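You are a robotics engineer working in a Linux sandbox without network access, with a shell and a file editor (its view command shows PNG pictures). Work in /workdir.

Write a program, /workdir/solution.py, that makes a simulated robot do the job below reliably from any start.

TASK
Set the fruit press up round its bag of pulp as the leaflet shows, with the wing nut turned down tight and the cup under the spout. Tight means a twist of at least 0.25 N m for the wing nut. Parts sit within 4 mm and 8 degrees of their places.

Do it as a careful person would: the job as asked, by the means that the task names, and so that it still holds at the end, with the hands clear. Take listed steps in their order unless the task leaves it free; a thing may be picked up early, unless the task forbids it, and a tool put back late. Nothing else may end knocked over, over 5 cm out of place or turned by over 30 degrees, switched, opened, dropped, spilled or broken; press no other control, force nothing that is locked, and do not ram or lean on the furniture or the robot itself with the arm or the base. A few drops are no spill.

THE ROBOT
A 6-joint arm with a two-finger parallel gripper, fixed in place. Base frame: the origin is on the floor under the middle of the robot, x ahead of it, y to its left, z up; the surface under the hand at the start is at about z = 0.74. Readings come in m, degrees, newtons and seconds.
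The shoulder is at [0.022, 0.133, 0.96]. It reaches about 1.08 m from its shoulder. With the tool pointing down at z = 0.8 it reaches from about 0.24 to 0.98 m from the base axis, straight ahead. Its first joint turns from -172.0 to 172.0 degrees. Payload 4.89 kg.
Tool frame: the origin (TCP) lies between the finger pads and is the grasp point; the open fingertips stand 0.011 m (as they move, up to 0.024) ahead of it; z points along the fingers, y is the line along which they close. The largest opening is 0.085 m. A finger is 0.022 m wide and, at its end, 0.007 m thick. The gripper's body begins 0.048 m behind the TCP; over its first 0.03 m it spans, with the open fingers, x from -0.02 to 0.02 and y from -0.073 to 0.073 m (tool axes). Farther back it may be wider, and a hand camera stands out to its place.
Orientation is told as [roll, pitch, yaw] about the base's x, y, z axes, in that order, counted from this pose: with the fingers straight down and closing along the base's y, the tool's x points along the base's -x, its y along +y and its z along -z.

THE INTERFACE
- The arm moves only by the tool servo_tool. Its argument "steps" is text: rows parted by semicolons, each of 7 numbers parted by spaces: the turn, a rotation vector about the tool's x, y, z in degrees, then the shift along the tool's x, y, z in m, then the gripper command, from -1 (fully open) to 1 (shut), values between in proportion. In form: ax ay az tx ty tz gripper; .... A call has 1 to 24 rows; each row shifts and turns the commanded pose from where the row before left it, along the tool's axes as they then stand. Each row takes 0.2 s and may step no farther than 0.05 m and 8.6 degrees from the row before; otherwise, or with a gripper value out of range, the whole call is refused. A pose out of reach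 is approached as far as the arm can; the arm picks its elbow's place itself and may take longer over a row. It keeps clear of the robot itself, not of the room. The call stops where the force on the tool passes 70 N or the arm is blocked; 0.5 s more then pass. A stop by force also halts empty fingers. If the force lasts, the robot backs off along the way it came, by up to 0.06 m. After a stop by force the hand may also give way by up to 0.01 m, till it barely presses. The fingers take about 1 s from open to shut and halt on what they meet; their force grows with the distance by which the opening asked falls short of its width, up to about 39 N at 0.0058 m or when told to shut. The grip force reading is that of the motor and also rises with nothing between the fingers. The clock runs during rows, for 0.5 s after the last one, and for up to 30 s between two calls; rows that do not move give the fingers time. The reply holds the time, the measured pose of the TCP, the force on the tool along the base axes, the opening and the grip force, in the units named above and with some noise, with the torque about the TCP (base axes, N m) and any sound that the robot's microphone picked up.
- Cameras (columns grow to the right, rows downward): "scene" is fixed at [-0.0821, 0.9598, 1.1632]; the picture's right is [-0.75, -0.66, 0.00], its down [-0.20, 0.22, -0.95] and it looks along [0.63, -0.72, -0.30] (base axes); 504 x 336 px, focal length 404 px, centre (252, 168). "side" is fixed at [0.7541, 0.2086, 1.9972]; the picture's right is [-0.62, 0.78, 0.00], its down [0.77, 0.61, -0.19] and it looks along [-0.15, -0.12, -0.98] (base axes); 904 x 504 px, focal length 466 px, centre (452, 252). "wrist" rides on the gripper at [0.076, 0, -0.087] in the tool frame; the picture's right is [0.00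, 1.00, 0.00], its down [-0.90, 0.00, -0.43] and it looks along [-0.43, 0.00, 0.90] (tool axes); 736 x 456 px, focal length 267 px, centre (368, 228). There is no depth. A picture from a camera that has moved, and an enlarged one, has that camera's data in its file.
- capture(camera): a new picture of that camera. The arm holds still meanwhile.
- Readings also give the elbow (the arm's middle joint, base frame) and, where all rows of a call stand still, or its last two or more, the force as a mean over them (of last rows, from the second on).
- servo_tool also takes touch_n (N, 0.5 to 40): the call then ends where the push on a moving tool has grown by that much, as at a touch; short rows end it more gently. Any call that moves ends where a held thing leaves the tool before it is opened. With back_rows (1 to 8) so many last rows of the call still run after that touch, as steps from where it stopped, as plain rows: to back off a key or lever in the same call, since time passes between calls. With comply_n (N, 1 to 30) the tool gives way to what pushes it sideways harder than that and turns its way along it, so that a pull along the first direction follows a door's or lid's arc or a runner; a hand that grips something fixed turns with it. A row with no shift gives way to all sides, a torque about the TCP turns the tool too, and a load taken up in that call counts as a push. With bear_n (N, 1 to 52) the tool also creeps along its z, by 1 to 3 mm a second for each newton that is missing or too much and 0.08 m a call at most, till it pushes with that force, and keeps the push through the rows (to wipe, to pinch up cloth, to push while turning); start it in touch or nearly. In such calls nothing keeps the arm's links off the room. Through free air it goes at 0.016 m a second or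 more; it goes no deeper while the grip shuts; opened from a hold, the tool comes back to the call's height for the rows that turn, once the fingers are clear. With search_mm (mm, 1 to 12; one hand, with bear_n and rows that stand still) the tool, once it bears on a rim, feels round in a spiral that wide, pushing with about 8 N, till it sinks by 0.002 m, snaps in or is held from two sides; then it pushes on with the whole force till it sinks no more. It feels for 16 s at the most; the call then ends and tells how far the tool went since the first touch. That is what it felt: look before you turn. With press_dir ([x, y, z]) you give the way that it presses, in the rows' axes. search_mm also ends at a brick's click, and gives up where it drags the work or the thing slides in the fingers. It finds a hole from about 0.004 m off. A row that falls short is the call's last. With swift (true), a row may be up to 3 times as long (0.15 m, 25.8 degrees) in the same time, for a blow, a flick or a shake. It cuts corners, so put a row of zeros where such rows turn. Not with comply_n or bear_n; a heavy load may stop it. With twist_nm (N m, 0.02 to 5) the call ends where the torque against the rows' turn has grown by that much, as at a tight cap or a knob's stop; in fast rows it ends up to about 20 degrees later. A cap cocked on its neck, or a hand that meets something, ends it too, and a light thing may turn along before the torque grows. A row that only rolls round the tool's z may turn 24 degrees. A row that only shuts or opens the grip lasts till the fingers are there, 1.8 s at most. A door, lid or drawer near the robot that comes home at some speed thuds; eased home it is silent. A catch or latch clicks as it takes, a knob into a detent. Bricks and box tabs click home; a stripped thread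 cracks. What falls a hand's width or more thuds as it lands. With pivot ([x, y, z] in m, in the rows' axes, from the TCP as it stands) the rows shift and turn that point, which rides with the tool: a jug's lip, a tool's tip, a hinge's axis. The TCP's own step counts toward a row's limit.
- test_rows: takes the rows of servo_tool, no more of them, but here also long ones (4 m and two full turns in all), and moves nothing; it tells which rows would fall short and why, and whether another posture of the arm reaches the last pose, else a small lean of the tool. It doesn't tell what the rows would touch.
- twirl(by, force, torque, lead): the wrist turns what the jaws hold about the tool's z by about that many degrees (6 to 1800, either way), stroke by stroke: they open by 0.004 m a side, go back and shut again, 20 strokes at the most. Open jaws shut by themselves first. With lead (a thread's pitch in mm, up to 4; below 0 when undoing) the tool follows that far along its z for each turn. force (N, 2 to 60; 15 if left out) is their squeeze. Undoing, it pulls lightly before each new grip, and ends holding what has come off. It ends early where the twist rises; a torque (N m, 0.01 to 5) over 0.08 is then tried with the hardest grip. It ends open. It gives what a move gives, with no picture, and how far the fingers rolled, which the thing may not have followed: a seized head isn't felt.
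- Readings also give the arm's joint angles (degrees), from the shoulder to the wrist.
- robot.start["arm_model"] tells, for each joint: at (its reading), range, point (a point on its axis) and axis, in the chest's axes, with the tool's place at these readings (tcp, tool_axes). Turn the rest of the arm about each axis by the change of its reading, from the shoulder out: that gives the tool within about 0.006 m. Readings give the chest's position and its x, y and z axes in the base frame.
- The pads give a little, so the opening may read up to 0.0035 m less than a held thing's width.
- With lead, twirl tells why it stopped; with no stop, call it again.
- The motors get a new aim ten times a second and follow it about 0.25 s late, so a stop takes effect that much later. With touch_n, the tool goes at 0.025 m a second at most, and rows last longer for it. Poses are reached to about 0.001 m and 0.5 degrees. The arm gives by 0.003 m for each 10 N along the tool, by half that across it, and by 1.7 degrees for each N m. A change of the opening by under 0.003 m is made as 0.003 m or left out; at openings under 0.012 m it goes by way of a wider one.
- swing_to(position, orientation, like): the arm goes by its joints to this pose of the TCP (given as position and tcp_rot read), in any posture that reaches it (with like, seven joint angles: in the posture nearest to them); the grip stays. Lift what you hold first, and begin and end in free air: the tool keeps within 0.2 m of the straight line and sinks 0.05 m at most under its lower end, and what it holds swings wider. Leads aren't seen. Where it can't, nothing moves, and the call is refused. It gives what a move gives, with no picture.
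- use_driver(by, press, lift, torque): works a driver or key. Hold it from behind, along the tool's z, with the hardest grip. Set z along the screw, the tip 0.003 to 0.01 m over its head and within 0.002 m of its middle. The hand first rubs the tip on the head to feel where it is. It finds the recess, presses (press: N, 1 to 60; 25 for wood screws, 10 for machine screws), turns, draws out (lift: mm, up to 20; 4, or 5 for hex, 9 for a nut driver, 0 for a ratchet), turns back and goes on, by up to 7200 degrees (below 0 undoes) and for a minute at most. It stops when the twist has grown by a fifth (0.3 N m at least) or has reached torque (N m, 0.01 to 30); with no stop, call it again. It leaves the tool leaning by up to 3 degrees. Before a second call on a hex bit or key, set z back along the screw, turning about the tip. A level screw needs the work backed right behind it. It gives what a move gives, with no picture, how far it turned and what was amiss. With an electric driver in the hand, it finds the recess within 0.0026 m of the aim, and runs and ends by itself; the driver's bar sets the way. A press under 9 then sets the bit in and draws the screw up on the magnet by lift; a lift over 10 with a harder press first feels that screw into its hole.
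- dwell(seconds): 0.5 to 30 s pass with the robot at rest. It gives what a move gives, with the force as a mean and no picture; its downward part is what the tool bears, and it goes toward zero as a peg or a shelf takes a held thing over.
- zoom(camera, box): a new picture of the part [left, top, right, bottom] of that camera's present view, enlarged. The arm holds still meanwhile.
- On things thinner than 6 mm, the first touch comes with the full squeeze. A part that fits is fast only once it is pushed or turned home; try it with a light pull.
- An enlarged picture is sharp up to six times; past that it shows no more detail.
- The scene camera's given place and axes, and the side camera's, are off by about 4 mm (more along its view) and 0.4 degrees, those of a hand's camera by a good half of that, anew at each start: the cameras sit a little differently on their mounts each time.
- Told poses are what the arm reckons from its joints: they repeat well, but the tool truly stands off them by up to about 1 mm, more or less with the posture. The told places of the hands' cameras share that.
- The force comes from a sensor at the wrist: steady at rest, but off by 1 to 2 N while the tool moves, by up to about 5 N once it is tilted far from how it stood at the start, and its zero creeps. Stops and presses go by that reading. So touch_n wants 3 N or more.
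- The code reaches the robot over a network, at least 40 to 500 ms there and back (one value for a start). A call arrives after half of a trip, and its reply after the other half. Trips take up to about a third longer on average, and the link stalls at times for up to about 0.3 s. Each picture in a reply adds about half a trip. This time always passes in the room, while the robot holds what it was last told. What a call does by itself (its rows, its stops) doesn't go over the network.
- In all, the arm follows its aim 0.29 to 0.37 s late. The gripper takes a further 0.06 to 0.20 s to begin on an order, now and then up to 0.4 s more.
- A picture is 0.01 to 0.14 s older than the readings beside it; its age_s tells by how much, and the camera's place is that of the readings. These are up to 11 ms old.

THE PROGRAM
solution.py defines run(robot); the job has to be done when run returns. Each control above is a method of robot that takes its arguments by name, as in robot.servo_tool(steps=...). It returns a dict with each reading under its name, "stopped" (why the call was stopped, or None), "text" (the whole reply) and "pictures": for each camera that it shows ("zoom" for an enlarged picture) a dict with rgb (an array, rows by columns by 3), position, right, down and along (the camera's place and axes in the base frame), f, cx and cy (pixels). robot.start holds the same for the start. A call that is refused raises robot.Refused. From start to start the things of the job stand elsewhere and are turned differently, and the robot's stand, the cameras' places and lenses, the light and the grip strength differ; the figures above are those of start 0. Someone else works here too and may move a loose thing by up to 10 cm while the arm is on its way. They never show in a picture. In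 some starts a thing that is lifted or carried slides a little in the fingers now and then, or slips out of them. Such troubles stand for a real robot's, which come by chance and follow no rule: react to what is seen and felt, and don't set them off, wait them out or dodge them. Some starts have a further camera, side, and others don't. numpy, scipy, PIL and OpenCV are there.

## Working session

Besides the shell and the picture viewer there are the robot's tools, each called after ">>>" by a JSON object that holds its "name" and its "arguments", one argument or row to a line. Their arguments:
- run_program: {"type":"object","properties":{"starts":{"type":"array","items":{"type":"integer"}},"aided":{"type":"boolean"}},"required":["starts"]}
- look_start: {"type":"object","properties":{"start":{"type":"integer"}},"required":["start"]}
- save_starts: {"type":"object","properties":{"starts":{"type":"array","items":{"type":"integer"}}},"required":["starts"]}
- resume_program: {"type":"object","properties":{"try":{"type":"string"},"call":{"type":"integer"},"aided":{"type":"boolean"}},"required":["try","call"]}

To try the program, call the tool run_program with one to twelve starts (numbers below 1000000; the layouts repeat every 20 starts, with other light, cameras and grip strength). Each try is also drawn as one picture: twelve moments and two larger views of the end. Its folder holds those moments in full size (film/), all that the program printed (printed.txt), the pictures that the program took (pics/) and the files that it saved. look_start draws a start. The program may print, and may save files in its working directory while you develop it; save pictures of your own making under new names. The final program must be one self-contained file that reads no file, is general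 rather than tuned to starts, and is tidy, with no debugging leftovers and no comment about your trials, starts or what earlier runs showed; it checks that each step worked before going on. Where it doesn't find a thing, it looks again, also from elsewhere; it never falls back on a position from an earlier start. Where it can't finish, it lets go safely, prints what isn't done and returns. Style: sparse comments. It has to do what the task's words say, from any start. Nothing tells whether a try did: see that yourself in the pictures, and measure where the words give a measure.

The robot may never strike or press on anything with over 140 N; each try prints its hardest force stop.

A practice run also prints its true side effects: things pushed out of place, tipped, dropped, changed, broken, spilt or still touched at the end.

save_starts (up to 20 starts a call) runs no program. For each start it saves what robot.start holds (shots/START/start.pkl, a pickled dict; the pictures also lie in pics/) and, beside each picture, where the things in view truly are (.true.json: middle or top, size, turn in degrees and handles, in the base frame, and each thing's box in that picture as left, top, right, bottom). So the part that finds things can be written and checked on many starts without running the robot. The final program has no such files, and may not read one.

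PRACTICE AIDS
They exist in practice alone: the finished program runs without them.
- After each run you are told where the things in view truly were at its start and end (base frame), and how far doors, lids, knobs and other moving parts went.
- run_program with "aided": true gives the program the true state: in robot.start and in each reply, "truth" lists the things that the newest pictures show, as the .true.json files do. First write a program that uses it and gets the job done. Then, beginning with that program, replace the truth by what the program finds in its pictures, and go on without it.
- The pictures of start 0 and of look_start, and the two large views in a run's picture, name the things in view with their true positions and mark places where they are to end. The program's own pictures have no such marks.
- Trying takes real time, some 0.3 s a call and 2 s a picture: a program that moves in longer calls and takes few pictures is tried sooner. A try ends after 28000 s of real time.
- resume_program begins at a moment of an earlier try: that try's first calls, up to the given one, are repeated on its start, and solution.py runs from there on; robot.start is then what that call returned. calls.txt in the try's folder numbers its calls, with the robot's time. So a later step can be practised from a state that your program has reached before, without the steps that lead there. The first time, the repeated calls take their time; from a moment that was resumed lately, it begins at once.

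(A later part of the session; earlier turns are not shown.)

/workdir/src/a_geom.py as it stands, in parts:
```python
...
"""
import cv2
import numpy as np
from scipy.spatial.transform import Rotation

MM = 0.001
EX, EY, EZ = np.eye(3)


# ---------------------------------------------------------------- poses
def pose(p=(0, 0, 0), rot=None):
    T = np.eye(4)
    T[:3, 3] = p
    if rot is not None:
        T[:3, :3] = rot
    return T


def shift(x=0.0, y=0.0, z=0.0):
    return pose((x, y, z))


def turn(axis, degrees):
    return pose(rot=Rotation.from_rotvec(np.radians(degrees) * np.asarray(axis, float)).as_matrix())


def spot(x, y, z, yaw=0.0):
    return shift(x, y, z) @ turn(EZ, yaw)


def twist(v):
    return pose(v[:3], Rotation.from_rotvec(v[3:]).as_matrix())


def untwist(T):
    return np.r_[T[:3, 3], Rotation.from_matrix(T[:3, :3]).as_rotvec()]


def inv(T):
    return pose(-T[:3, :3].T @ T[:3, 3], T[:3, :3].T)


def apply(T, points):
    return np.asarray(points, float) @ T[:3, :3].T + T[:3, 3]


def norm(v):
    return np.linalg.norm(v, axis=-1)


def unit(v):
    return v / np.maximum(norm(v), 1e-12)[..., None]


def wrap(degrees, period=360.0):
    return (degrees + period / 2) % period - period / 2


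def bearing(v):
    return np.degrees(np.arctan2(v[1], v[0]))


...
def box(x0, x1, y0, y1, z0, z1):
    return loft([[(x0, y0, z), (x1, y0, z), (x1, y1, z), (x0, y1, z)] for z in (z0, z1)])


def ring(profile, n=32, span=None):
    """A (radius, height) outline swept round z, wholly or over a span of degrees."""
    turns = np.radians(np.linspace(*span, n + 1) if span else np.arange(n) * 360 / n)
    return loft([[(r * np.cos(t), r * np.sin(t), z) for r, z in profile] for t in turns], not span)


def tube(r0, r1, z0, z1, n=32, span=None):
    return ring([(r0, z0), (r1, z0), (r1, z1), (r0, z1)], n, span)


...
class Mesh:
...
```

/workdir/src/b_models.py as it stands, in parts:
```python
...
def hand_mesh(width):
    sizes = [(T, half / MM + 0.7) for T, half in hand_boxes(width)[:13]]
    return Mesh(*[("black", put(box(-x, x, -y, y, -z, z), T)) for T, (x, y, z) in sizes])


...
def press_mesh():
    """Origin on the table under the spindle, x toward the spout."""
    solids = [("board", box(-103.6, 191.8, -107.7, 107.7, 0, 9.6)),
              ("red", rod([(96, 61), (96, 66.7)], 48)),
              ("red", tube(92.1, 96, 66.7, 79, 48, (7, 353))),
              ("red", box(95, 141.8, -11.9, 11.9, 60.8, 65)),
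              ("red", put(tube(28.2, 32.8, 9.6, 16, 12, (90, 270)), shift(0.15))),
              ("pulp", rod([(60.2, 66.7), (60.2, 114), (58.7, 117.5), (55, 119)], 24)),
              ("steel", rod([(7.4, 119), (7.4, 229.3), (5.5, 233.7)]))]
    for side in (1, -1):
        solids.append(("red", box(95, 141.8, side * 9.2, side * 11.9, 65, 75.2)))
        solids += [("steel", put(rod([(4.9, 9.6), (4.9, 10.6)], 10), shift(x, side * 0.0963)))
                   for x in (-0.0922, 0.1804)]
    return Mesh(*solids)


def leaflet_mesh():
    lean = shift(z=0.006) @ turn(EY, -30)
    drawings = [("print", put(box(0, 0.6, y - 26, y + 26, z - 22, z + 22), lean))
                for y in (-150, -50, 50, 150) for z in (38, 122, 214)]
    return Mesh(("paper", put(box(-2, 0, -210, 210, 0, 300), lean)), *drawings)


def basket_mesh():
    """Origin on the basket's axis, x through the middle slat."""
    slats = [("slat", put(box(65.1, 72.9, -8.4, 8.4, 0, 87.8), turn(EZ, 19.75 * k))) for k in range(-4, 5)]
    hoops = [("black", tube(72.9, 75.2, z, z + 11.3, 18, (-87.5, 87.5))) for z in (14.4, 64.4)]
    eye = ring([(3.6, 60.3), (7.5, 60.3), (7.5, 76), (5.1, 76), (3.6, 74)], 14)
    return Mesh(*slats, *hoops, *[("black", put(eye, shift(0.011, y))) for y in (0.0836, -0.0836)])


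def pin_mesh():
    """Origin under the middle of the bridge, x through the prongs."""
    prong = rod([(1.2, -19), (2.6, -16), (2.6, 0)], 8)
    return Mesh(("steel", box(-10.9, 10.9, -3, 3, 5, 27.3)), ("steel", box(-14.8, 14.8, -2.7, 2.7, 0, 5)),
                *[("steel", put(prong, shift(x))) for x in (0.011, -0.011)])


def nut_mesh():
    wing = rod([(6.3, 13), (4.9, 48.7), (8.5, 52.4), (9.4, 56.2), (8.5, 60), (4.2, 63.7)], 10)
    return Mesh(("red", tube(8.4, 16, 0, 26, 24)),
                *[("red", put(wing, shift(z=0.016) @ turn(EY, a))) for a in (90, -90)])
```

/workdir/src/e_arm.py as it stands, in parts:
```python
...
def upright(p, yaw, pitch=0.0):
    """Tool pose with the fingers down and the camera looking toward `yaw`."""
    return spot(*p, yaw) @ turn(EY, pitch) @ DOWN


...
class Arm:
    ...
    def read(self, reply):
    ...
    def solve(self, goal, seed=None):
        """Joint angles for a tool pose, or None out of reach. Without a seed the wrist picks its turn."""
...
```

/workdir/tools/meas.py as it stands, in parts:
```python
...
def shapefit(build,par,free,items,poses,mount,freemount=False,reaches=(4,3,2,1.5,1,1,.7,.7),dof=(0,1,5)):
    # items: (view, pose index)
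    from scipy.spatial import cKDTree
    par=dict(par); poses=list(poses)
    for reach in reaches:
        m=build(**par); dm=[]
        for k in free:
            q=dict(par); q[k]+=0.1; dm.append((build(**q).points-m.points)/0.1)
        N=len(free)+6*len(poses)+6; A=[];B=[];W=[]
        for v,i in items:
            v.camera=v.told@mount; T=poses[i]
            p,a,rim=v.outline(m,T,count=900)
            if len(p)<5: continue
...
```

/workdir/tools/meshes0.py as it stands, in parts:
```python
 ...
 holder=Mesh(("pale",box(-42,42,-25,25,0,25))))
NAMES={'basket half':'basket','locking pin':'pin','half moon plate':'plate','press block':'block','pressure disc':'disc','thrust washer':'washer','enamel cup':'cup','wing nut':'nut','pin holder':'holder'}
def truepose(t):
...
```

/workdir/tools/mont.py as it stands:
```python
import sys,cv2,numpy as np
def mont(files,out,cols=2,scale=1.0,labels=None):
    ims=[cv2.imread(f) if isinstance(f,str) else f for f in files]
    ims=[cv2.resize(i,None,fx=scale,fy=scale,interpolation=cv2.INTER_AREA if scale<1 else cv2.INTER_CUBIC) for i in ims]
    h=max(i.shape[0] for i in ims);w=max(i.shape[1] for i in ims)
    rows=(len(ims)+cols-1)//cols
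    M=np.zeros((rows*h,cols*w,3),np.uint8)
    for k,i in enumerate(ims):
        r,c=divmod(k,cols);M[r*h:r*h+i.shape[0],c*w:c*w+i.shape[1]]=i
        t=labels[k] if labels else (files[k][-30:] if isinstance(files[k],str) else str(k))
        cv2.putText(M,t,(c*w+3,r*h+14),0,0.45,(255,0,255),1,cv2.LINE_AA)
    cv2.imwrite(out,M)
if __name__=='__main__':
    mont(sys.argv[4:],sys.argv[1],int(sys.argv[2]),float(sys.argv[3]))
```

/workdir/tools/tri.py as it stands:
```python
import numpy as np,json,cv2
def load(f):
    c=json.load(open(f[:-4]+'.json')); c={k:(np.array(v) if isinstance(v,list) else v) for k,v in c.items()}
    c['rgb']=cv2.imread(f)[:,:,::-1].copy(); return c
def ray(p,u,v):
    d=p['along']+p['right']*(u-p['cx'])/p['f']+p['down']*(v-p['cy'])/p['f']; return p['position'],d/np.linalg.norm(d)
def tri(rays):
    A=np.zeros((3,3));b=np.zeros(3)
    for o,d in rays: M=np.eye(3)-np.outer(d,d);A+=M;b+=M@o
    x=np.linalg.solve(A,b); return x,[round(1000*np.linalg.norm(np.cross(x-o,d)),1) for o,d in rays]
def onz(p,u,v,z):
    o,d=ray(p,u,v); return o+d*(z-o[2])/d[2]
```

```bash
cd /workdir && python3 - <<'E'
import re
s=open('src/a_geom.py').read()
s=s.replace('''from scipy.spatial.transform import Rotation
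''','''from scipy.spatial import cKDTree
from scipy.spatial.transform import Rotation
''').replace('''EX, EY, EZ = np.eye(3)
''','''EX, EY, EZ = np.eye(3)
SAME = np.eye(4)
''').replace('''def bearing(v):''','''def ramp(x, low, high):
    return np.clip((x - low) / (high - low), 0, 1)


def bearing(v):''')
s=s.rstrip()+'''

    def scatter(self, spacing):
        """Points spread evenly over the surface, and the faces they lie on."""
        corners = self.points[self.faces]
        areas = norm(np.cross(corners[:, 1] - corners[:, 0], corners[:, 2] - corners[:, 0])) / 2
        rng = np.random.default_rng(0)
        faces = rng.choice(len(areas), int(6 * areas.sum() / spacing ** 2), p=areas / areas.sum())
        points = np.einsum("nk,nkj->nj", rng.dirichlet((1, 1, 1), len(faces)), corners[faces])
        keep = np.sort(np.unique(np.floor(points / spacing), axis=0, return_index=True)[1])
        return points[keep], faces[keep]


def hidden(eye, points, bodies):
    """Which points the bodies, each (mesh, pose), hide from the eye."""
    rays = points - eye
    limit = (1 + 0.0004 / norm(rays))[:, None]
    out = np.zeros(len(points), bool)
    for mesh, T in bodies:
        middle = apply(T, mesh.middle) - eye
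        near = np.flatnonzero(~out & (norm(np.cross(unit(rays), middle)) < mesh.radius))
        if len(near):
            corners = (apply(T, mesh.points) - eye)[mesh.faces]
            parts = np.linalg.inv(corners[np.linalg.det(corners) < -1e-13]).astype(np.float32)
            a, b, c = (rays[near].astype(np.float32) @ parts[:, :, k].T for k in range(3))
            out[near] = ((a >= 0) & (b >= 0) & (c >= 0) & (a + b + c > limit[near])).any(1)
    return out


'''
open('src/a_geom.py','w').write(s)
s=open('src/b_models.py').read()
s=s.replace('("board", box','("wood", box').replace('("slat", put','("wood", put')
s=s.rstrip()+'''


def cup_mesh():
    return Mesh(("white", ring([(0.1, 0), (26.5, 0), (27.6, 40), (25.8, 40), (24.7, 2), (0.1, 2)], 28)),
                ("blue", tube(25.8, 28.1, 40, 42, 28)))


def plate_mesh():
    return Mesh(("pale", tube(9.5, 61.8, 0, 10, 20, (-90, 90))), ("pale", box(23.5, 38.5, -41.9, 41.9, 10, 25.8)))


def block_mesh():
    return Mesh(("wood", box(-46, 46, -10, 10, 0, 20)))


def disc_mesh():
    return Mesh(("black", ring([(8.8, 0), (33, 0), (33, 6), (17, 6), (17, 18), (8.8, 18)])))


def washer_mesh():
    return Mesh(("brass", ring([(8.8, 0), (19, 0), (19, 9), (9.9, 9), (8.8, 8)], 28)))


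def holder_mesh():
    return Mesh(("pale", box(-42, 42, -25, 25, 0, 25)))


'''
open('src/b_models.py','w').write(s)
E
cat > src/c_view.py <<'E'
# ---------------------------------------------------------------- pictures and edge fitting

MATERIALS = ["red", "wood", "pale", "brass", "pulp", "black", "blue", "white", "steel", "paper", "print"]


class View:
    """A picture with its camera; `mount` corrects the camera's told place, `grey` is the table's colour."""

    def __init__(self, picture, tool, width, mount, grey):
        axes = np.column_stack([picture[k] for k in ("right", "down", "along")])
        self.told = pose(picture["position"], Rotation.from_matrix(axes).as_matrix())
        self.camera = self.told @ mount
        self.f = picture["f"]
        self.centre = np.array([picture["cx"], picture["cy"]]) - 0.5
        self.smooth = cv2.GaussianBlur(np.asarray(picture["rgb"], np.float32)[..., :3], (0, 0), 0.8)
        self.size = np.array(self.smooth.shape[1::-1])
        self.hand = [(hand_mesh(width), tool)]
        self.grey = grey

    @property
    def eye(self):
        return self.camera[:3, 3]

    @cached_property
    def materials(self):
        """For each material, how much each pixel looks like it."""
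        logs = np.log(self.smooth + 6) - np.float32(self.grey)
        light, a, b = logs[..., 1], logs[..., 0] - logs[..., 1], logs[..., 1] - logs[..., 2]
        strength, hue = np.hypot(a, b), np.degrees(np.arctan2(b, a))

        def band(low, high, least):
            return ramp(hue, low - 6, low) * ramp(hue, high + 6, high) * ramp(strength, least / 2, least)

        plain = ramp(strength, 0.2, 0.1)
        thin = cv2.morphologyEx(light + 2 * b, cv2.MORPH_BLACKHAT, np.ones((7, 7)))
        glint = cv2.morphologyEx(light, cv2.MORPH_GRADIENT, np.ones((3, 3)))
        return np.stack([band(-15, 18, 0.4), band(32, 56, 0.3), band(52, 68, 0.3), band(66, 90, 0.55),
                         band(60, 90, 0.2), plain * ramp(light, -0.45, -0.75),
                         ramp(thin, 0.05, 0.2) * ramp(b, 0.0, -0.03), plain * ramp(light, -0.9, -0.6),
                         ramp(glint, 0.08, 0.25), plain * ramp(light, -0.7, -0.4),
                         np.maximum(1 - plain, ramp(light, -0.4, -0.7))])

    def project(self, points):
        q = apply(inv(self.camera), points)
        return self.f * q[..., :2] / np.maximum(q[..., 2:], 1e-3) + self.centre

    def scale(self, point):
        """Pixels to the metre at a point."""
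        return self.f / max((point - self.eye) @ self.camera[:3, 2], 0.02)

    def inside(self, pixels, margin=0):
        return np.all((pixels >= margin) & (pixels <= self.size - 1 - margin), -1)

    def sees(self, points, bodies):
        seen = self.inside(self.project(points), 3)
        seen[seen] = ~hidden(self.eye, points[seen], [*bodies, *self.hand])
        return seen

    def sample(self, layers, which, points):
        u, v = np.moveaxis(np.clip(np.rint(self.project(points)), 0, self.size - 1).astype(int), -1, 0)
        return layers[which, v, u]

    def covered(self, bodies):
        """Mask of the pixels that the bodies or the hand take up, and of the picture's border."""
        mask = np.pad(np.zeros(self.size[::-1] - 2, np.uint8), 1, constant_values=1)
        for mesh, T in [*bodies, *self.hand]:
            points = apply(T, mesh.points)
            ahead = (apply(inv(self.camera), points)[:, 2] > 0.005)[mesh.faces].all(1)
            front = np.linalg.det((points - self.eye)[mesh.faces]) < 0
            for corners in np.clip(self.project(points), -5000, 5000)[mesh.faces[ahead & front]]:
                cv2.fillConvexPoly(mask, np.rint(corners).astype(np.int32), 1)
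        return cv2.dilate(mask, np.ones((3, 3))) > 0

    def outline(self, mesh, T, others=(), count=500):
        """Points along the visible edges of a mesh, and the edges' directions, in its own frame."""
        eye = apply(inv(T), self.eye)
        ends = mesh.points[mesh.edges]
        facing = np.einsum("efk,ek->ef", mesh.normals[mesh.edge_faces], unit(eye - ends[:, 0]))
        rim = (facing[:, 0] > 0) != (facing[:, 1] > 0)
        keep = rim | (mesh.sharp & (facing.min(1) > 0.12))
        ends, rim = ends[keep], rim[keep]
        pixels = self.project(apply(T, ends))
        lengths = np.clip(norm(pixels[:, 1] - pixels[:, 0]), 1e-6, 2000)
        total = np.cumsum(lengths)
        stride = max(3.0, total[-1] / (2 * count))
        marks = np.arange(stride / 2, total[-1], stride)
        which = np.searchsorted(total, marks)
        along = ends[which, 1] - ends[which, 0]
        points = ends[which, 1] - along * ((total[which] - marks) / lengths[which])[:, None]
        seen = self.sees(apply(T, points), [(mesh, T), *others])
        return points[seen], unit(along[seen]), rim[which][seen]

    def find_edges(self, pixels, normals, reach):
        """Offset and strength of the likeliest picture edge across each point."""
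        steps = np.arange(-np.ceil(reach) - 3, np.ceil(reach) + 4)
        profile = 0
        for side in (-2, 0, 2):
            at = (pixels + side * normals[:, ::-1] * [1, -1])[:, None] + steps[:, None] * normals[:, None]
            profile = profile + cv2.remap(self.smooth, at.astype(np.float32), None, cv2.INTER_LINEAR,
                                          borderMode=cv2.BORDER_REPLICATE) / 3
        slope = (profile[:, 2:] - profile[:, :-2]) / (profile.mean((1, 2), keepdims=True) + 20)
        grey = slope.mean(2, keepdims=True)
        strength = np.sqrt(grey[..., 0] ** 2 + 3 * ((slope - grey) ** 2).sum(2))
        before, here, after = strength[:, :-2], strength[:, 1:-1], strength[:, 2:]
        steps = steps[2:-2]
        merit = here / (here + 0.12) * np.exp(-1.5 * (steps / reach) ** 2)
        best = np.argmax(merit * ((here >= before) & (here > after)), 1)
        b, h, a = (s[np.arange(len(best)), best] for s in (before, here, after))
        peak = (h >= b) & (h > a)
        return steps[best] + np.clip(0.5 * (a - b) / np.maximum(2 * h - a - b, 1e-6), -0.5, 0.5), h * peak

    def match(self, T, points, along, reach):
        """Edge equations for small twists of the body and the camera, with their misses, trust and reach."""
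        world = apply(T, points)
        pixels = self.project(world)
        normals = unit(self.project(world + 1e-4 * along @ T[:3, :3].T) - pixels)[:, ::-1] * [1, -1]
        q = apply(inv(self.camera), world)
        per_metre = self.f / q[:, 2]
        span = np.clip(reach * np.median(per_metre), 2.5, 60)
        offset, strength = self.find_edges(pixels, normals, span)
        slope = np.c_[normals, -(normals * q[:, :2]).sum(1) / q[:, 2]]
        own = slope @ self.camera[:3, :3].T @ T[:3, :3]
        return (np.c_[own, np.cross(points, own), -slope, -np.cross(q, slope)],
                offset / per_metre, ramp(strength, 0.02, 0.1), span / per_metre)


def slack(frame, millimetres, degrees):
    """Stiffness of a guess that may be off by so much along and about the axes of `frame`."""
    R, p = frame[:3, :3], frame[:3, 3]
    spread = np.block([[R, np.cross(p, R.T).T], [np.zeros((3, 3)), R]])
    spread = spread * np.r_[np.multiply(millimetres, MM), np.radians(degrees)]
    return np.linalg.inv(spread @ spread.T)


def settle(equations, stiffness, drift):
    """Robust least squares step; `drift` is how far the guess has been left already."""
    J, miss, trust, span = (np.concatenate(part) for part in zip(*equations))
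    J, step = J[:, :len(drift)], np.zeros(len(drift))
    share = trust * min(1, 150 / len(miss)) / (0.3 * span + 0.0003) ** 2
    for _ in range(6):
        weighted = J.T * (share / (1 + ((miss - J @ step) / (0.3 * span)) ** 2) ** 2)
        step = np.linalg.solve(weighted @ J + stiffness, weighted @ miss - stiffness @ drift)
    return step


def fit(view, mesh, guess, stiffness, others, reach):
    """Moves a model onto the picture's edges; also gives the share of its outline that they bear out."""
    T = guess
    for span in np.geomspace(reach, 0.001, 3 + int(2 * np.log2(reach / 0.001))):
        points, along, rim = view.outline(mesh, T, others, 300)
        if rim.sum() < 12:
            return guess, 0.0
        equations = view.match(T, points, along, span)
        T = T @ twist(settle([equations], stiffness, untwist(inv(guess) @ T)))
    _, miss, trust, span = view.match(T, points[rim], along[rim], 0.0015)
    return T, float(np.mean(ramp(trust, 0, 0.5) * ramp(np.abs(miss) / span, 0.6, 0.3)))


def calibrate(views, mesh, T):
    """The press's pose and the hand camera's error, from views of the press at several turns of the wrist."""
    guess, mount = T, SAME
    stiffness = block_diag(slack(SAME, (20, 20, 0.7), (0.1, 0.1, 10)), slack(SAME, (2, 2, 3), (0.3, 0.3, 0.3)))
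    for span in (0.008, 0.006, 0.004, 0.003, 0.002, 0.0015, 0.001, 0.001):
        outlines = [(view, view.outline(mesh, T)) for view in views]
        equations = [view.match(T, points, along, span) for view, (points, along, _) in outlines if len(points)]
        step = settle(equations, stiffness / len(views), np.r_[untwist(inv(guess) @ T), untwist(mount)])
        T, mount = T @ twist(step[:6]), mount @ twist(step[6:])
        for view in views:
            view.camera = view.told @ mount
    return T, mount


E
sed -i 's/^import cv2$/from functools import cached_property\n\nimport cv2/; s/^from scipy.spatial import cKDTree/from scipy.linalg import block_diag\nfrom scipy.spatial import cKDTree/' src/a_geom.py
cat > src/d_kinds.py <<'E'
# ---------------------------------------------------------------- finding things

class Kind:
    """A sort of thing. `rests` are the ways it can lie, each (turn, period of its yaw); the first is upright."""

    def __init__(self, name, mesh, colours, rests, twins=(SAME,), grain=0.005, spacing=0.003):
        self.name, self.mesh, self.twins, self.grain = name, mesh, twins, grain
        self.cloud = np.vstack([mesh.points, mesh.scatter(spacing)[0]])
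        points, faces = mesh.scatter(min(spacing, 0.002 + mesh.radius / 40))
        keep = np.flatnonzero(np.isin(mesh.material[faces], colours))[:500]
        self.skin, self.normals = points[keep], mesh.normals[faces[keep]]
        self.paint = np.array([MATERIALS.index(m) for m in mesh.material[faces[keep]]])
        self.main = MATERIALS.index(colours[0])
        self.rests = [(self.laid(T), period) for T, period in rests]

    def laid(self, T):
        points = apply(T, self.mesh.points)
        low, high = points.min(0), points.max(0)
        return shift(*-(low + high)[:2] / 2, -low[2]) @ T

    def template(self, rest):
        """Surface points that show from above, and pairs of points just outside the outline."""
        points, normals = apply(rest, self.skin), self.normals @ rest[:3, :3].T
        shown = (normals[:, 2] > -0.3) & ~hidden(EZ, points + 0.004 * normals, [(self.mesh, rest)])
        shown = np.flatnonzero(shown)[:120]
        body = apply(rest, self.mesh.points)
        turns = np.radians(np.arange(0, 360, 15))
        ways = np.c_[np.cos(turns), np.sin(turns), 0 * turns]
        sides = (body @ ways.T).max(0) + 1.3 * self.grain
        border = ways / (ways @ ways.T / sides).max(1)[:, None]
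        pairs = np.stack([border, border + body[:, 2].max() * EZ])
        return points[shown], normals[shown], self.paint[shown], pairs

    def colour(self, view, T, others):
        """How well the picture's colours agree with the thing at T."""
        points = apply(T, self.skin)
        facing = ((self.normals @ T[:3, :3].T) * unit(view.eye - points)).sum(1)
        weights = np.maximum(facing, 0) * view.sees(points, [(self.mesh, T), *others])
        return float(weights @ view.sample(view.materials, self.paint, points) / max(weights.sum(), 5))


def search(view, kind, rest, places, covered, count):
    """Poses among `places` where a thing lying that way best fits the picture's colours, as (score, pose)."""
    T, period = rest
    points, normals, paint, pairs = kind.template(T)
    scale = view.scale(places.mean(0))
    layers = np.zeros_like(view.materials)
    for m in set(paint):
        layers[m] = cv2.GaussianBlur(view.materials[m] * ~covered, (0, 0), 0.25 * kind.grain * scale + 0.3)
    inner = np.where(covered, np.float32(0.3), layers)
    away = cv2.distanceTransform((layers[kind.main] < 0.3).astype(np.uint8), cv2.DIST_L2, 3) / scale
    middles = places + points[:, 2].mean() * EZ
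    near = view.sample(away[None], 0, middles) < norm(points[:, :2]).min() + 2 * kind.grain + 0.2 * points[:, 2].max()
    places = places[near & view.inside(view.project(middles))]
    yaws = np.arange(0, period, 10.0)
    scores = np.zeros((len(yaws), len(places)))
    for score, yaw in zip(scores, yaws):
        R = turn(EZ, yaw)
        rough = view.sample(inner, paint[:20], places[:, None] + apply(R, points[:20])).mean(1)
        best = np.argsort(-rough)[:500]
        at = places[best, None]
        weights = np.maximum(unit(view.eye - at[:, 0]) @ apply(R, normals).T, 0) + 1e-6
        score[best] = (weights * view.sample(inner, paint, at + apply(R, points))).sum(1) / weights.sum(1)
        score[best] -= 0.7 * view.sample(layers, kind.main, at[:, None] + apply(R, pairs)).min(1).mean(1)
    found = []
    while len(found) < count and scores.size and scores.max() > 0.2:
        i, k = np.unravel_index(scores.argmax(), scores.shape)
        found.append((scores[i, k], spot(*places[k], yaws[i]) @ T))
        scores[np.ix_(np.abs(wrap(yaws - yaws[i], period)) < 25, norm(places - places[k]) < 4 * kind.grain)] = 0
    return found


def lying(kind, T, millimetres=15, degrees=15):
    """Stiffness for a thing that lies on something level."""
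    level = inv(T) @ pose(apply(T, kind.mesh.middle))
    return slack(level, (millimetres, millimetres, 0.5), (0.3, 0.3, degrees))


def grid(frame, xs, ys, step):
    x, y = np.meshgrid(np.arange(xs[0], xs[1] + step / 2, step), np.arange(ys[0], ys[1] + step / 2, step))
    return apply(frame, np.c_[x.ravel(), y.ravel(), 0 * x.ravel()])


UP, ROUND, HALF = [(SAME, 360)], [(SAME, 10)], [(SAME, 180)]
SPUN = [turn(EZ, a) for a in range(0, 360, 15)]
ENDS = [SAME, turn(EZ, 180)]

PRESS = Kind("press", press_mesh(), ["red", "pulp", "wood"], UP, grain=0.012, spacing=0.004)
LEAFLET = Kind("leaflet", leaflet_mesh(), ["print", "paper"], UP, grain=0.012, spacing=0.012)
HOLDER = Kind("pin holder", holder_mesh(), ["pale"], HALF, ENDS)
CUP = Kind("cup", cup_mesh(), ["blue"], ROUND, SPUN, grain=0.002)
BASKET = Kind("basket half", basket_mesh(), ["wood"], UP)
PIN = Kind("locking pin", pin_mesh(), ["steel"], HALF, ENDS, grain=0.003)
PLATE = Kind("half moon plate", plate_mesh(), ["pale"], UP)
BLOCK = Kind("press block", block_mesh(), ["wood"], HALF,
             [T @ shift(z=0.01) @ turn(EX, a) @ shift(z=-0.01) for T in ENDS for a in (0, 90, 180, 270)])
DISC = Kind("pressure disc", disc_mesh(), ["black"], ROUND, SPUN)
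WASHER = Kind("thrust washer", washer_mesh(), ["brass"], ROUND, SPUN, grain=0.003)
NUT = Kind("wing nut", nut_mesh(), ["red"], HALF, ENDS, grain=0.004)


E
cat > tools/dev.py <<'E'
import sys,pickle,json,glob,time,os
sys.path.insert(0,'/workdir/tools')
for f in sorted(glob.glob('/workdir/src/*.py')): exec(compile(open(f).read(),f,'exec'))
from tri import load
from mont import mont
np.set_printoptions(precision=4,suppress=True,linewidth=160)
KINDS={'basket half':BASKET,'locking pin':PIN,'half moon plate':PLATE,'press block':BLOCK,'pressure disc':DISC,'thrust washer':WASHER,'enamel cup':CUP,'wing nut':NUT,'pin holder':HOLDER}
def truepose(t):
    k=KINDS[t['name']]; x,y,z=t['centre']; z0=t['foot_top_z'][0]
    if k is BASKET: return k,spot(x,y,z0,t['yaw']+90)@shift(-0.0385)
    if k is PLATE: return k,spot(x,y,z0,t['yaw']+90)@shift(-0.031)
    if k is PIN: return k,spot(x,y,z0+0.019,t['yaw']+90)
    return k,spot(x,y,z0,t['yaw'])
def draw(v,bodies,s=1,others=True):
    im=cv2.resize(np.clip(v.smooth[:,:,::-1],0,255).astype(np.uint8),None,fx=s,fy=s,interpolation=cv2.INTER_CUBIC)
    for i,(m,T) in enumerate(bodies):
        p,a,r=v.outline(m,T,bodies[:i]+bodies[i+1:] if others else (),count=900)
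        for q in (v.project(apply(T,p))+0.5)*s-0.5: cv2.circle(im,(int(q[0]*16),int(q[1]*16)),6,(0,255,0),-1,cv2.LINE_AA,4)
    return im
E
cat > /tmp/e.py <<'E'
import time; t0=time.time()
exec(open('/workdir/tools/dev.py').read()); print('load',time.time()-t0)
ims=[]
for r in ('007_start0','007_start9','007_start12'):
    d=pickle.load(open(f'runs/{r}/dump.pkl','rb'))
    mk=lambda k,mount,grey: View(*d['views'][k][1:4],mount,grey)
    v=mk(0,SAME,5.0); t0=time.time()
    c=search(v,PRESS,PRESS.rests[0],grid(shift(z=.74),(-.2,1.1),(-1,1),.012),v.covered([]),3)
    for s,T in c:
        T2,e=fit(v,PRESS.mesh,T,lying(PRESS,T),[],0.02); print(round(s,2),T2[:3,3],round(bearing(T2[:3,0]),1),round(e,2),round(PRESS.colour(v,T2,[]),2))
    print('t',time.time()-t0)
    T=fit(v,PRESS.mesh,c[0][1],lying(PRESS,c[0][1]),[],0.02)[0]
    vs=[mk(k,SAME,5.0) for k,x in enumerate(d['views']) if x[0]=='press']
    P,mount=calibrate(vs,PRESS.mesh,T); print('press',P[:3,3],bearing(P[:3,0]),untwist(mount)*[1e3,1e3,1e3,57,57,57],[round(fit(x,PRESS.mesh,P,lying(PRESS,P),[],0.002)[1],2) for x in vs])
    pts=grid(P,(-.1,.15),(-.4,.4),.01); X=np.log(v.sample(v.smooth[None],0,pts)+6); grey=np.median(X[np.ptp(X-np.median(X,0),axis=1)<0.2],0); print(grey)
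    v=mk(0,mount,grey); t0=time.time(); known=[(PRESS.mesh,P)]
    c=search(v,LEAFLET,LEAFLET.rests[0],grid(P,(-.6,.2),(-.8,.8),.012),v.covered(known),3)
    for s,T in c:
        T2,e=fit(v,LEAFLET.mesh,T,lying(LEAFLET,T),known,0.02); print('leaf',round(s,2),T2[:3,3],round(bearing(T2[:3,0]),1),round(e,2),round(LEAFLET.colour(v,T2,known),2))
    known.append((LEAFLET.mesh,fit(v,LEAFLET.mesh,c[0][1],lying(LEAFLET,c[0][1]),known,0.02)[0])); print('t',time.time()-t0)
    ims.append(draw(v,known))
    for k,x in enumerate(d['views']):
        if x[0]!='side': continue
        v=mk(k,mount,grey); truth=[truepose(t) for t in x[4] if t['name'] in KINDS] if isinstance(x[4],list) else [truepose(t) for t in x[4]['things'] if t['name'] in KINDS]
        cov=v.covered(known); show=[]
        for kind in (BASKET,PLATE,HOLDER,BLOCK,DISC,NUT,WASHER,CUP):
            t0=time.time(); out=[]
            for s,T in search(v,kind,kind.rests[0],grid(P,(-.3,.25),(-.75,.75),kind.grain),cov,5):
                T2,e=fit(v,kind.mesh,T,lying(kind,T),known,0.008); col=kind.colour(v,T2,known)
                err=min([norm(apply(T2,kind.mesh.middle)-apply(U,kind.mesh.middle)) for kk,U in truth if kk is kind]+[0.999])
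                out.append(f'{s:.2f}/{e:.2f}/{col:.2f}:{err*1000:.0f}')
                if e*col>0.5: show.append((kind.mesh,T2))
            if out: print('  ',kind.name[:8],sum(kk is kind for kk,_ in truth),f'{time.time()-t0:.1f}s',*out)
        ims.append(draw(v,show,others=False))
mont(ims,'v/m.png',3,0.7)
E
python3 /tmp/e.py
```

```text
load 0.7297797203063965
0.65 [0.6296 0.1008 0.7401] 180.0 0.88 0.89
0.58 [0.6294 0.1009 0.7401] 136.8 0.57 0.73
0.58 [0.6292 0.1012 0.7401] -87.8 0.57 0.67
t 0.42426252365112305
press [0.6289 0.1005 0.7402] -179.86606988912268 [ 0.4652  0.1243  0.8686  0.108  -0.0343 -0.1043] [0.83, 0.88, 0.88, 0.92]
[5.1149 5.08   5.0676]
leaf 1.0 [0.7567 0.5203 0.735 ] 89.9 0.07 0.91
leaf 1.0 [0.7428 0.3602 0.7352] 48.2 0.1 0.86
leaf 1.0 [0.8596 0.3076 0.7351] -19.8 0.04 1.0
t 0.4743635654449463
   basket h 2 0.3s 0.78/0.93/0.90:1 0.72/0.55/0.80:34 0.68/0.61/0.80:46 0.67/0.69/0.82:26 0.60/0.37/0.70:40
   half moo 2 0.3s 0.61/0.38/0.67:378 0.57/0.29/0.59:419 0.56/0.31/0.53:405 0.55/0.33/0.56:401 0.54/0.33/0.58:375
   pin hold 0 0.2s 0.55/0.41/0.62:999 0.50/0.36/0.45:999 0.50/0.58/0.56:999 0.49/0.42/0.47:999 0.48/0.38/0.55:999
   press bl 4 0.2s 0.64/0.53/0.68:567 0.60/0.39/0.73:548 0.58/0.50/0.78:466 0.57/0.46/0.84:512 0.55/0.35/0.93:520
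   pressure 1 0.1s 0.51/0.21/0.54:369 0.40/0.49/0.41:407 0.39/0.20/0.45:393 0.38/0.37/0.38:418 0.36/0.27/0.49:380
   wing nut 1 0.2s 0.88/0.96/0.98:2 0.59/0.37/0.67:17 0.57/0.33/0.70:13 0.50/0.21/0.50:30 0.45/0.28/0.43:48
   cup 1 0.2s 0.72/0.95/0.94:2 0.32/0.25/0.01:399 0.32/0.27/0.02:390 0.30/0.16/0.00:441 0.30/0.32/0.00:330
   basket h 2 0.5s 0.49/0.23/0.38:623 0.48/0.15/0.34:613 0.46/0.20/0.37:694 0.45/0.20/0.23:646 0.44/0.17/0.42:619
   half moo 2 0.3s 0.93/0.76/0.98:2 0.92/0.77/0.96:2 0.79/0.23/0.82:12 0.77/0.42/0.81:17 0.77/0.24/0.78:5
   pin hold 0 0.2s 0.79/0.46/0.88:999 0.76/0.50/0.90:999 0.75/0.52/0.87:999 0.72/0.32/0.88:999 0.69/0.27/0.78:999
   press bl 4 0.2s 0.86/1.00/0.95:2 0.85/0.91/0.92:1 0.80/0.98/0.91:1 0.80/0.96/0.89:2 0.71/0.51/0.68:24
   pressure 1 0.1s 0.40/0.16/0.51:999 0.36/0.28/0.71:783 0.35/0.37/0.66:768 0.33/0.18/0.61:999 0.31/0.26/0.21:545
   wing nut 1 0.2s 0.32/0.48/0.29:999 0.32/0.36/0.20:999 0.31/0.44/0.29:999 0.29/0.41/0.19:999 0.29/0.37/0.15:999
   thrust w 1 0.1s 0.81/0.96/0.88:3 0.25/0.28/0.31:113 0.25/0.26/0.29:17 0.23/0.17/0.23:25 0.21/0.22/0.24:26
   cup 1 0.2s 0.30/0.29/0.02:531 0.30/0.00/0.00:999 0.30/0.22/0.06:999 0.30/0.25/0.06:999 0.30/0.31/0.00:488
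0.7 [0.4809 0.1474 0.7398] 179.8 0.86 0.91
0.63 [0.4805 0.1475 0.7399] 127.1 0.55 0.76
0.62 [0.4805 0.1473 0.7399] -78.5 0.58 0.73
t 0.3637056350708008
press [0.4792 0.1501 0.7398] 179.88356784830313 [ 2.7511  1.166  -4.2073 -0.0325  0.0595 -0.0184] [0.92, 0.86, 0.85, 0.89]
[4.9755 4.9433 4.9158]
leaf 1.0 [0.8071 0.3758 0.7351] 69.5 0.11 0.88
leaf 1.0 [0.7862 0.3133 0.7351] 42.3 0.17 0.85
leaf 1.0 [0.9377 0.2698 0.7352] -25.6 0.06 1.0
t 0.5272674560546875
   basket h 2 0.4s 0.77/0.65/0.89:13 0.74/0.55/0.73:4 0.61/0.46/0.76:38 0.57/0.56/0.68:26 0.48/0.37/0.50:49
   half moo 2 0.3s 0.34/0.22/0.17:98 0.31/0.23/0.21:372 0.30/0.28/0.20:400 0.30/0.31/0.39:143 0.30/0.20/0.40:146
   pin hold 0 0.2s 0.34/0.28/0.26:999 0.31/0.16/0.16:999 0.31/0.12/0.21:999 0.30/0.25/0.22:999 0.29/0.16/0.13:999
   press bl 4 0.2s 0.72/0.37/0.81:555 0.71/0.35/0.83:531 0.68/0.35/0.70:577 0.60/0.42/0.63:595 0.52/0.35/0.57:613
   pressure 1 0.1s 0.68/0.94/0.66:1 0.46/0.16/0.52:260 0.46/0.21/0.60:398 0.43/0.21/0.31:247 0.40/0.17/0.51:20
   wing nut 1 0.2s 0.90/0.96/0.97:2 0.59/0.38/0.68:14 0.57/0.30/0.64:14 0.53/0.43/0.49:36 0.44/0.27/0.46:30
   cup 1 0.2s 0.57/0.58/0.32:3 0.30/0.27/0.00:380 0.30/0.41/0.00:445 0.30/0.29/0.00:367 0.30/0.25/0.00:377
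   basket h 2 0.6s 0.62/0.32/0.60:493 0.55/0.25/0.47:494 0.54/0.19/0.57:483 0.53/0.25/0.50:474 0.51/0.26/0.47:500
   half moo 2 0.4s 0.94/0.68/0.98:1 0.91/0.73/0.93:1 0.82/0.33/0.92:11 0.77/0.28/0.80:8 0.76/0.29/0.78:6
   pin hold 0 0.2s 0.81/0.48/0.89:999 0.77/0.46/0.87:999 0.75/0.39/0.88:999 0.73/0.25/0.83:999 0.72/0.39/0.84:999
   press bl 4 0.2s 0.88/1.00/0.97:1 0.85/1.00/0.88:1 0.84/0.82/0.92:1 0.83/0.86/0.93:1 0.75/0.53/0.76:16
   pressure 1 0.1s 0.43/0.42/0.77:721 0.43/0.29/0.45:987 0.41/0.29/0.74:740 0.40/0.30/0.45:963 0.39/0.29/0.38:575
   wing nut 1 0.1s 0.23/0.39/0.11:871 0.23/0.22/0.06:874 0.22/0.20/0.04:896 0.22/0.29/0.06:870 0.21/0.29/0.06:849
   thrust w 1 0.1s 0.77/0.69/0.86:1 0.31/0.36/0.49:10 0.29/0.14/0.32:22 0.28/0.48/0.43:11 0.25/0.26/0.30:17
   cup 1 0.1s 0.33/0.41/0.08:999 0.31/0.39/0.04:999 0.30/0.63/0.11:999 0.30/0.00/0.00:999 0.30/0.00/0.00:999
0.65 [0.7816 0.0995 0.7399] 179.9 0.74 0.82
0.59 [0.7803 0.0986 0.74  ] 140.0 0.41 0.77
0.56 [0.7805 0.0987 0.74  ] -157.6 0.47 0.68
t 0.31328630447387695
press [0.7797 0.0997 0.7397] 179.72341300569275 [ 0.7489  1.1691 -2.5146 -0.06   -0.1654 -0.1223] [0.78, 0.82, 0.83, 0.87]
[4.9119 4.9294 4.913 ]
leaf 1.0 [0.8585 0.4872 0.735 ] 99.2 0.09 0.93
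leaf 1.0 [0.8023 0.3133 0.7348] 65.2 0.09 0.73
leaf 1.0 [0.9456 0.3774 0.7348] 82.1 0.16 0.8
t 0.42405009269714355
   basket h 2 0.3s 0.38/0.14/0.72:326 0.34/0.21/0.53:299 0.34/0.20/0.66:319 0.34/0.15/0.60:288 0.33/0.22/0.66:330
   half moo 2 0.1s 0.33/0.35/0.24:142 0.32/0.27/0.22:165 0.31/0.24/0.21:163 0.31/0.20/0.26:164 0.31/0.32/0.23:156
   pin hold 0 0.1s 0.37/0.15/0.24:999 0.33/0.29/0.32:999 0.30/0.59/0.26:999 0.30/0.47/0.22:999 0.30/0.36/0.21:999
   press bl 4 0.1s 0.41/0.29/0.68:258 0.36/0.60/0.52:257 0.33/0.43/0.61:258 0.31/0.32/0.52:232 0.31/0.25/0.63:282
   pressure 1 0.1s 0.50/0.13/0.46:391 0.40/0.13/0.54:383 0.38/0.47/0.40:296 0.36/0.16/0.57:402 0.34/0.13/0.40:371
   wing nut 1 0.2s 0.83/0.71/0.95:1 0.61/0.35/0.67:15 0.57/0.33/0.60:13 0.51/0.35/0.63:29 0.51/0.28/0.49:43
   cup 1 0.1s 0.30/0.00/0.00:161 0.30/0.00/0.00:150 0.30/0.00/0.00:177 0.30/0.00/0.00:369 0.30/0.00/0.00:168
   basket h 2 0.5s 0.56/0.16/0.61:458 0.55/0.14/0.60:478 0.51/0.12/0.47:485 0.50/0.19/0.49:452 0.49/0.12/0.43:470
   half moo 2 0.3s 0.98/0.89/0.99:1 0.93/0.70/0.98:1 0.81/0.44/0.81:17 0.77/0.40/0.85:14 0.75/0.18/0.85:7
   pin hold 0 0.2s 0.78/0.19/0.92:999 0.78/0.60/0.90:999 0.71/0.32/0.87:999 0.71/0.27/0.83:999 0.69/0.23/0.83:999
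   press bl 4 0.2s 0.87/0.99/0.96:1 0.82/1.00/0.83:1 0.81/0.57/0.88:1 0.79/0.39/0.90:208 0.77/0.65/0.72:21
   pressure 1 0.1s 0.42/0.32/0.55:841 0.38/0.14/0.32:477 0.38/0.30/0.53:999 0.37/0.23/0.27:457 0.37/0.22/0.26:500
   thrust w 1 0.1s 0.81/0.93/0.90:2 0.28/0.27/0.47:10 0.26/0.12/0.22:26 0.23/0.21/0.32:19 0.21/0.21/0.22:26
   cup 1 0.1s 0.28/0.00/0.00:999 0.27/0.18/0.05:999 0.25/0.06/0.00:999 0.24/0.21/0.04:999 0.24/0.21/0.03:999
```

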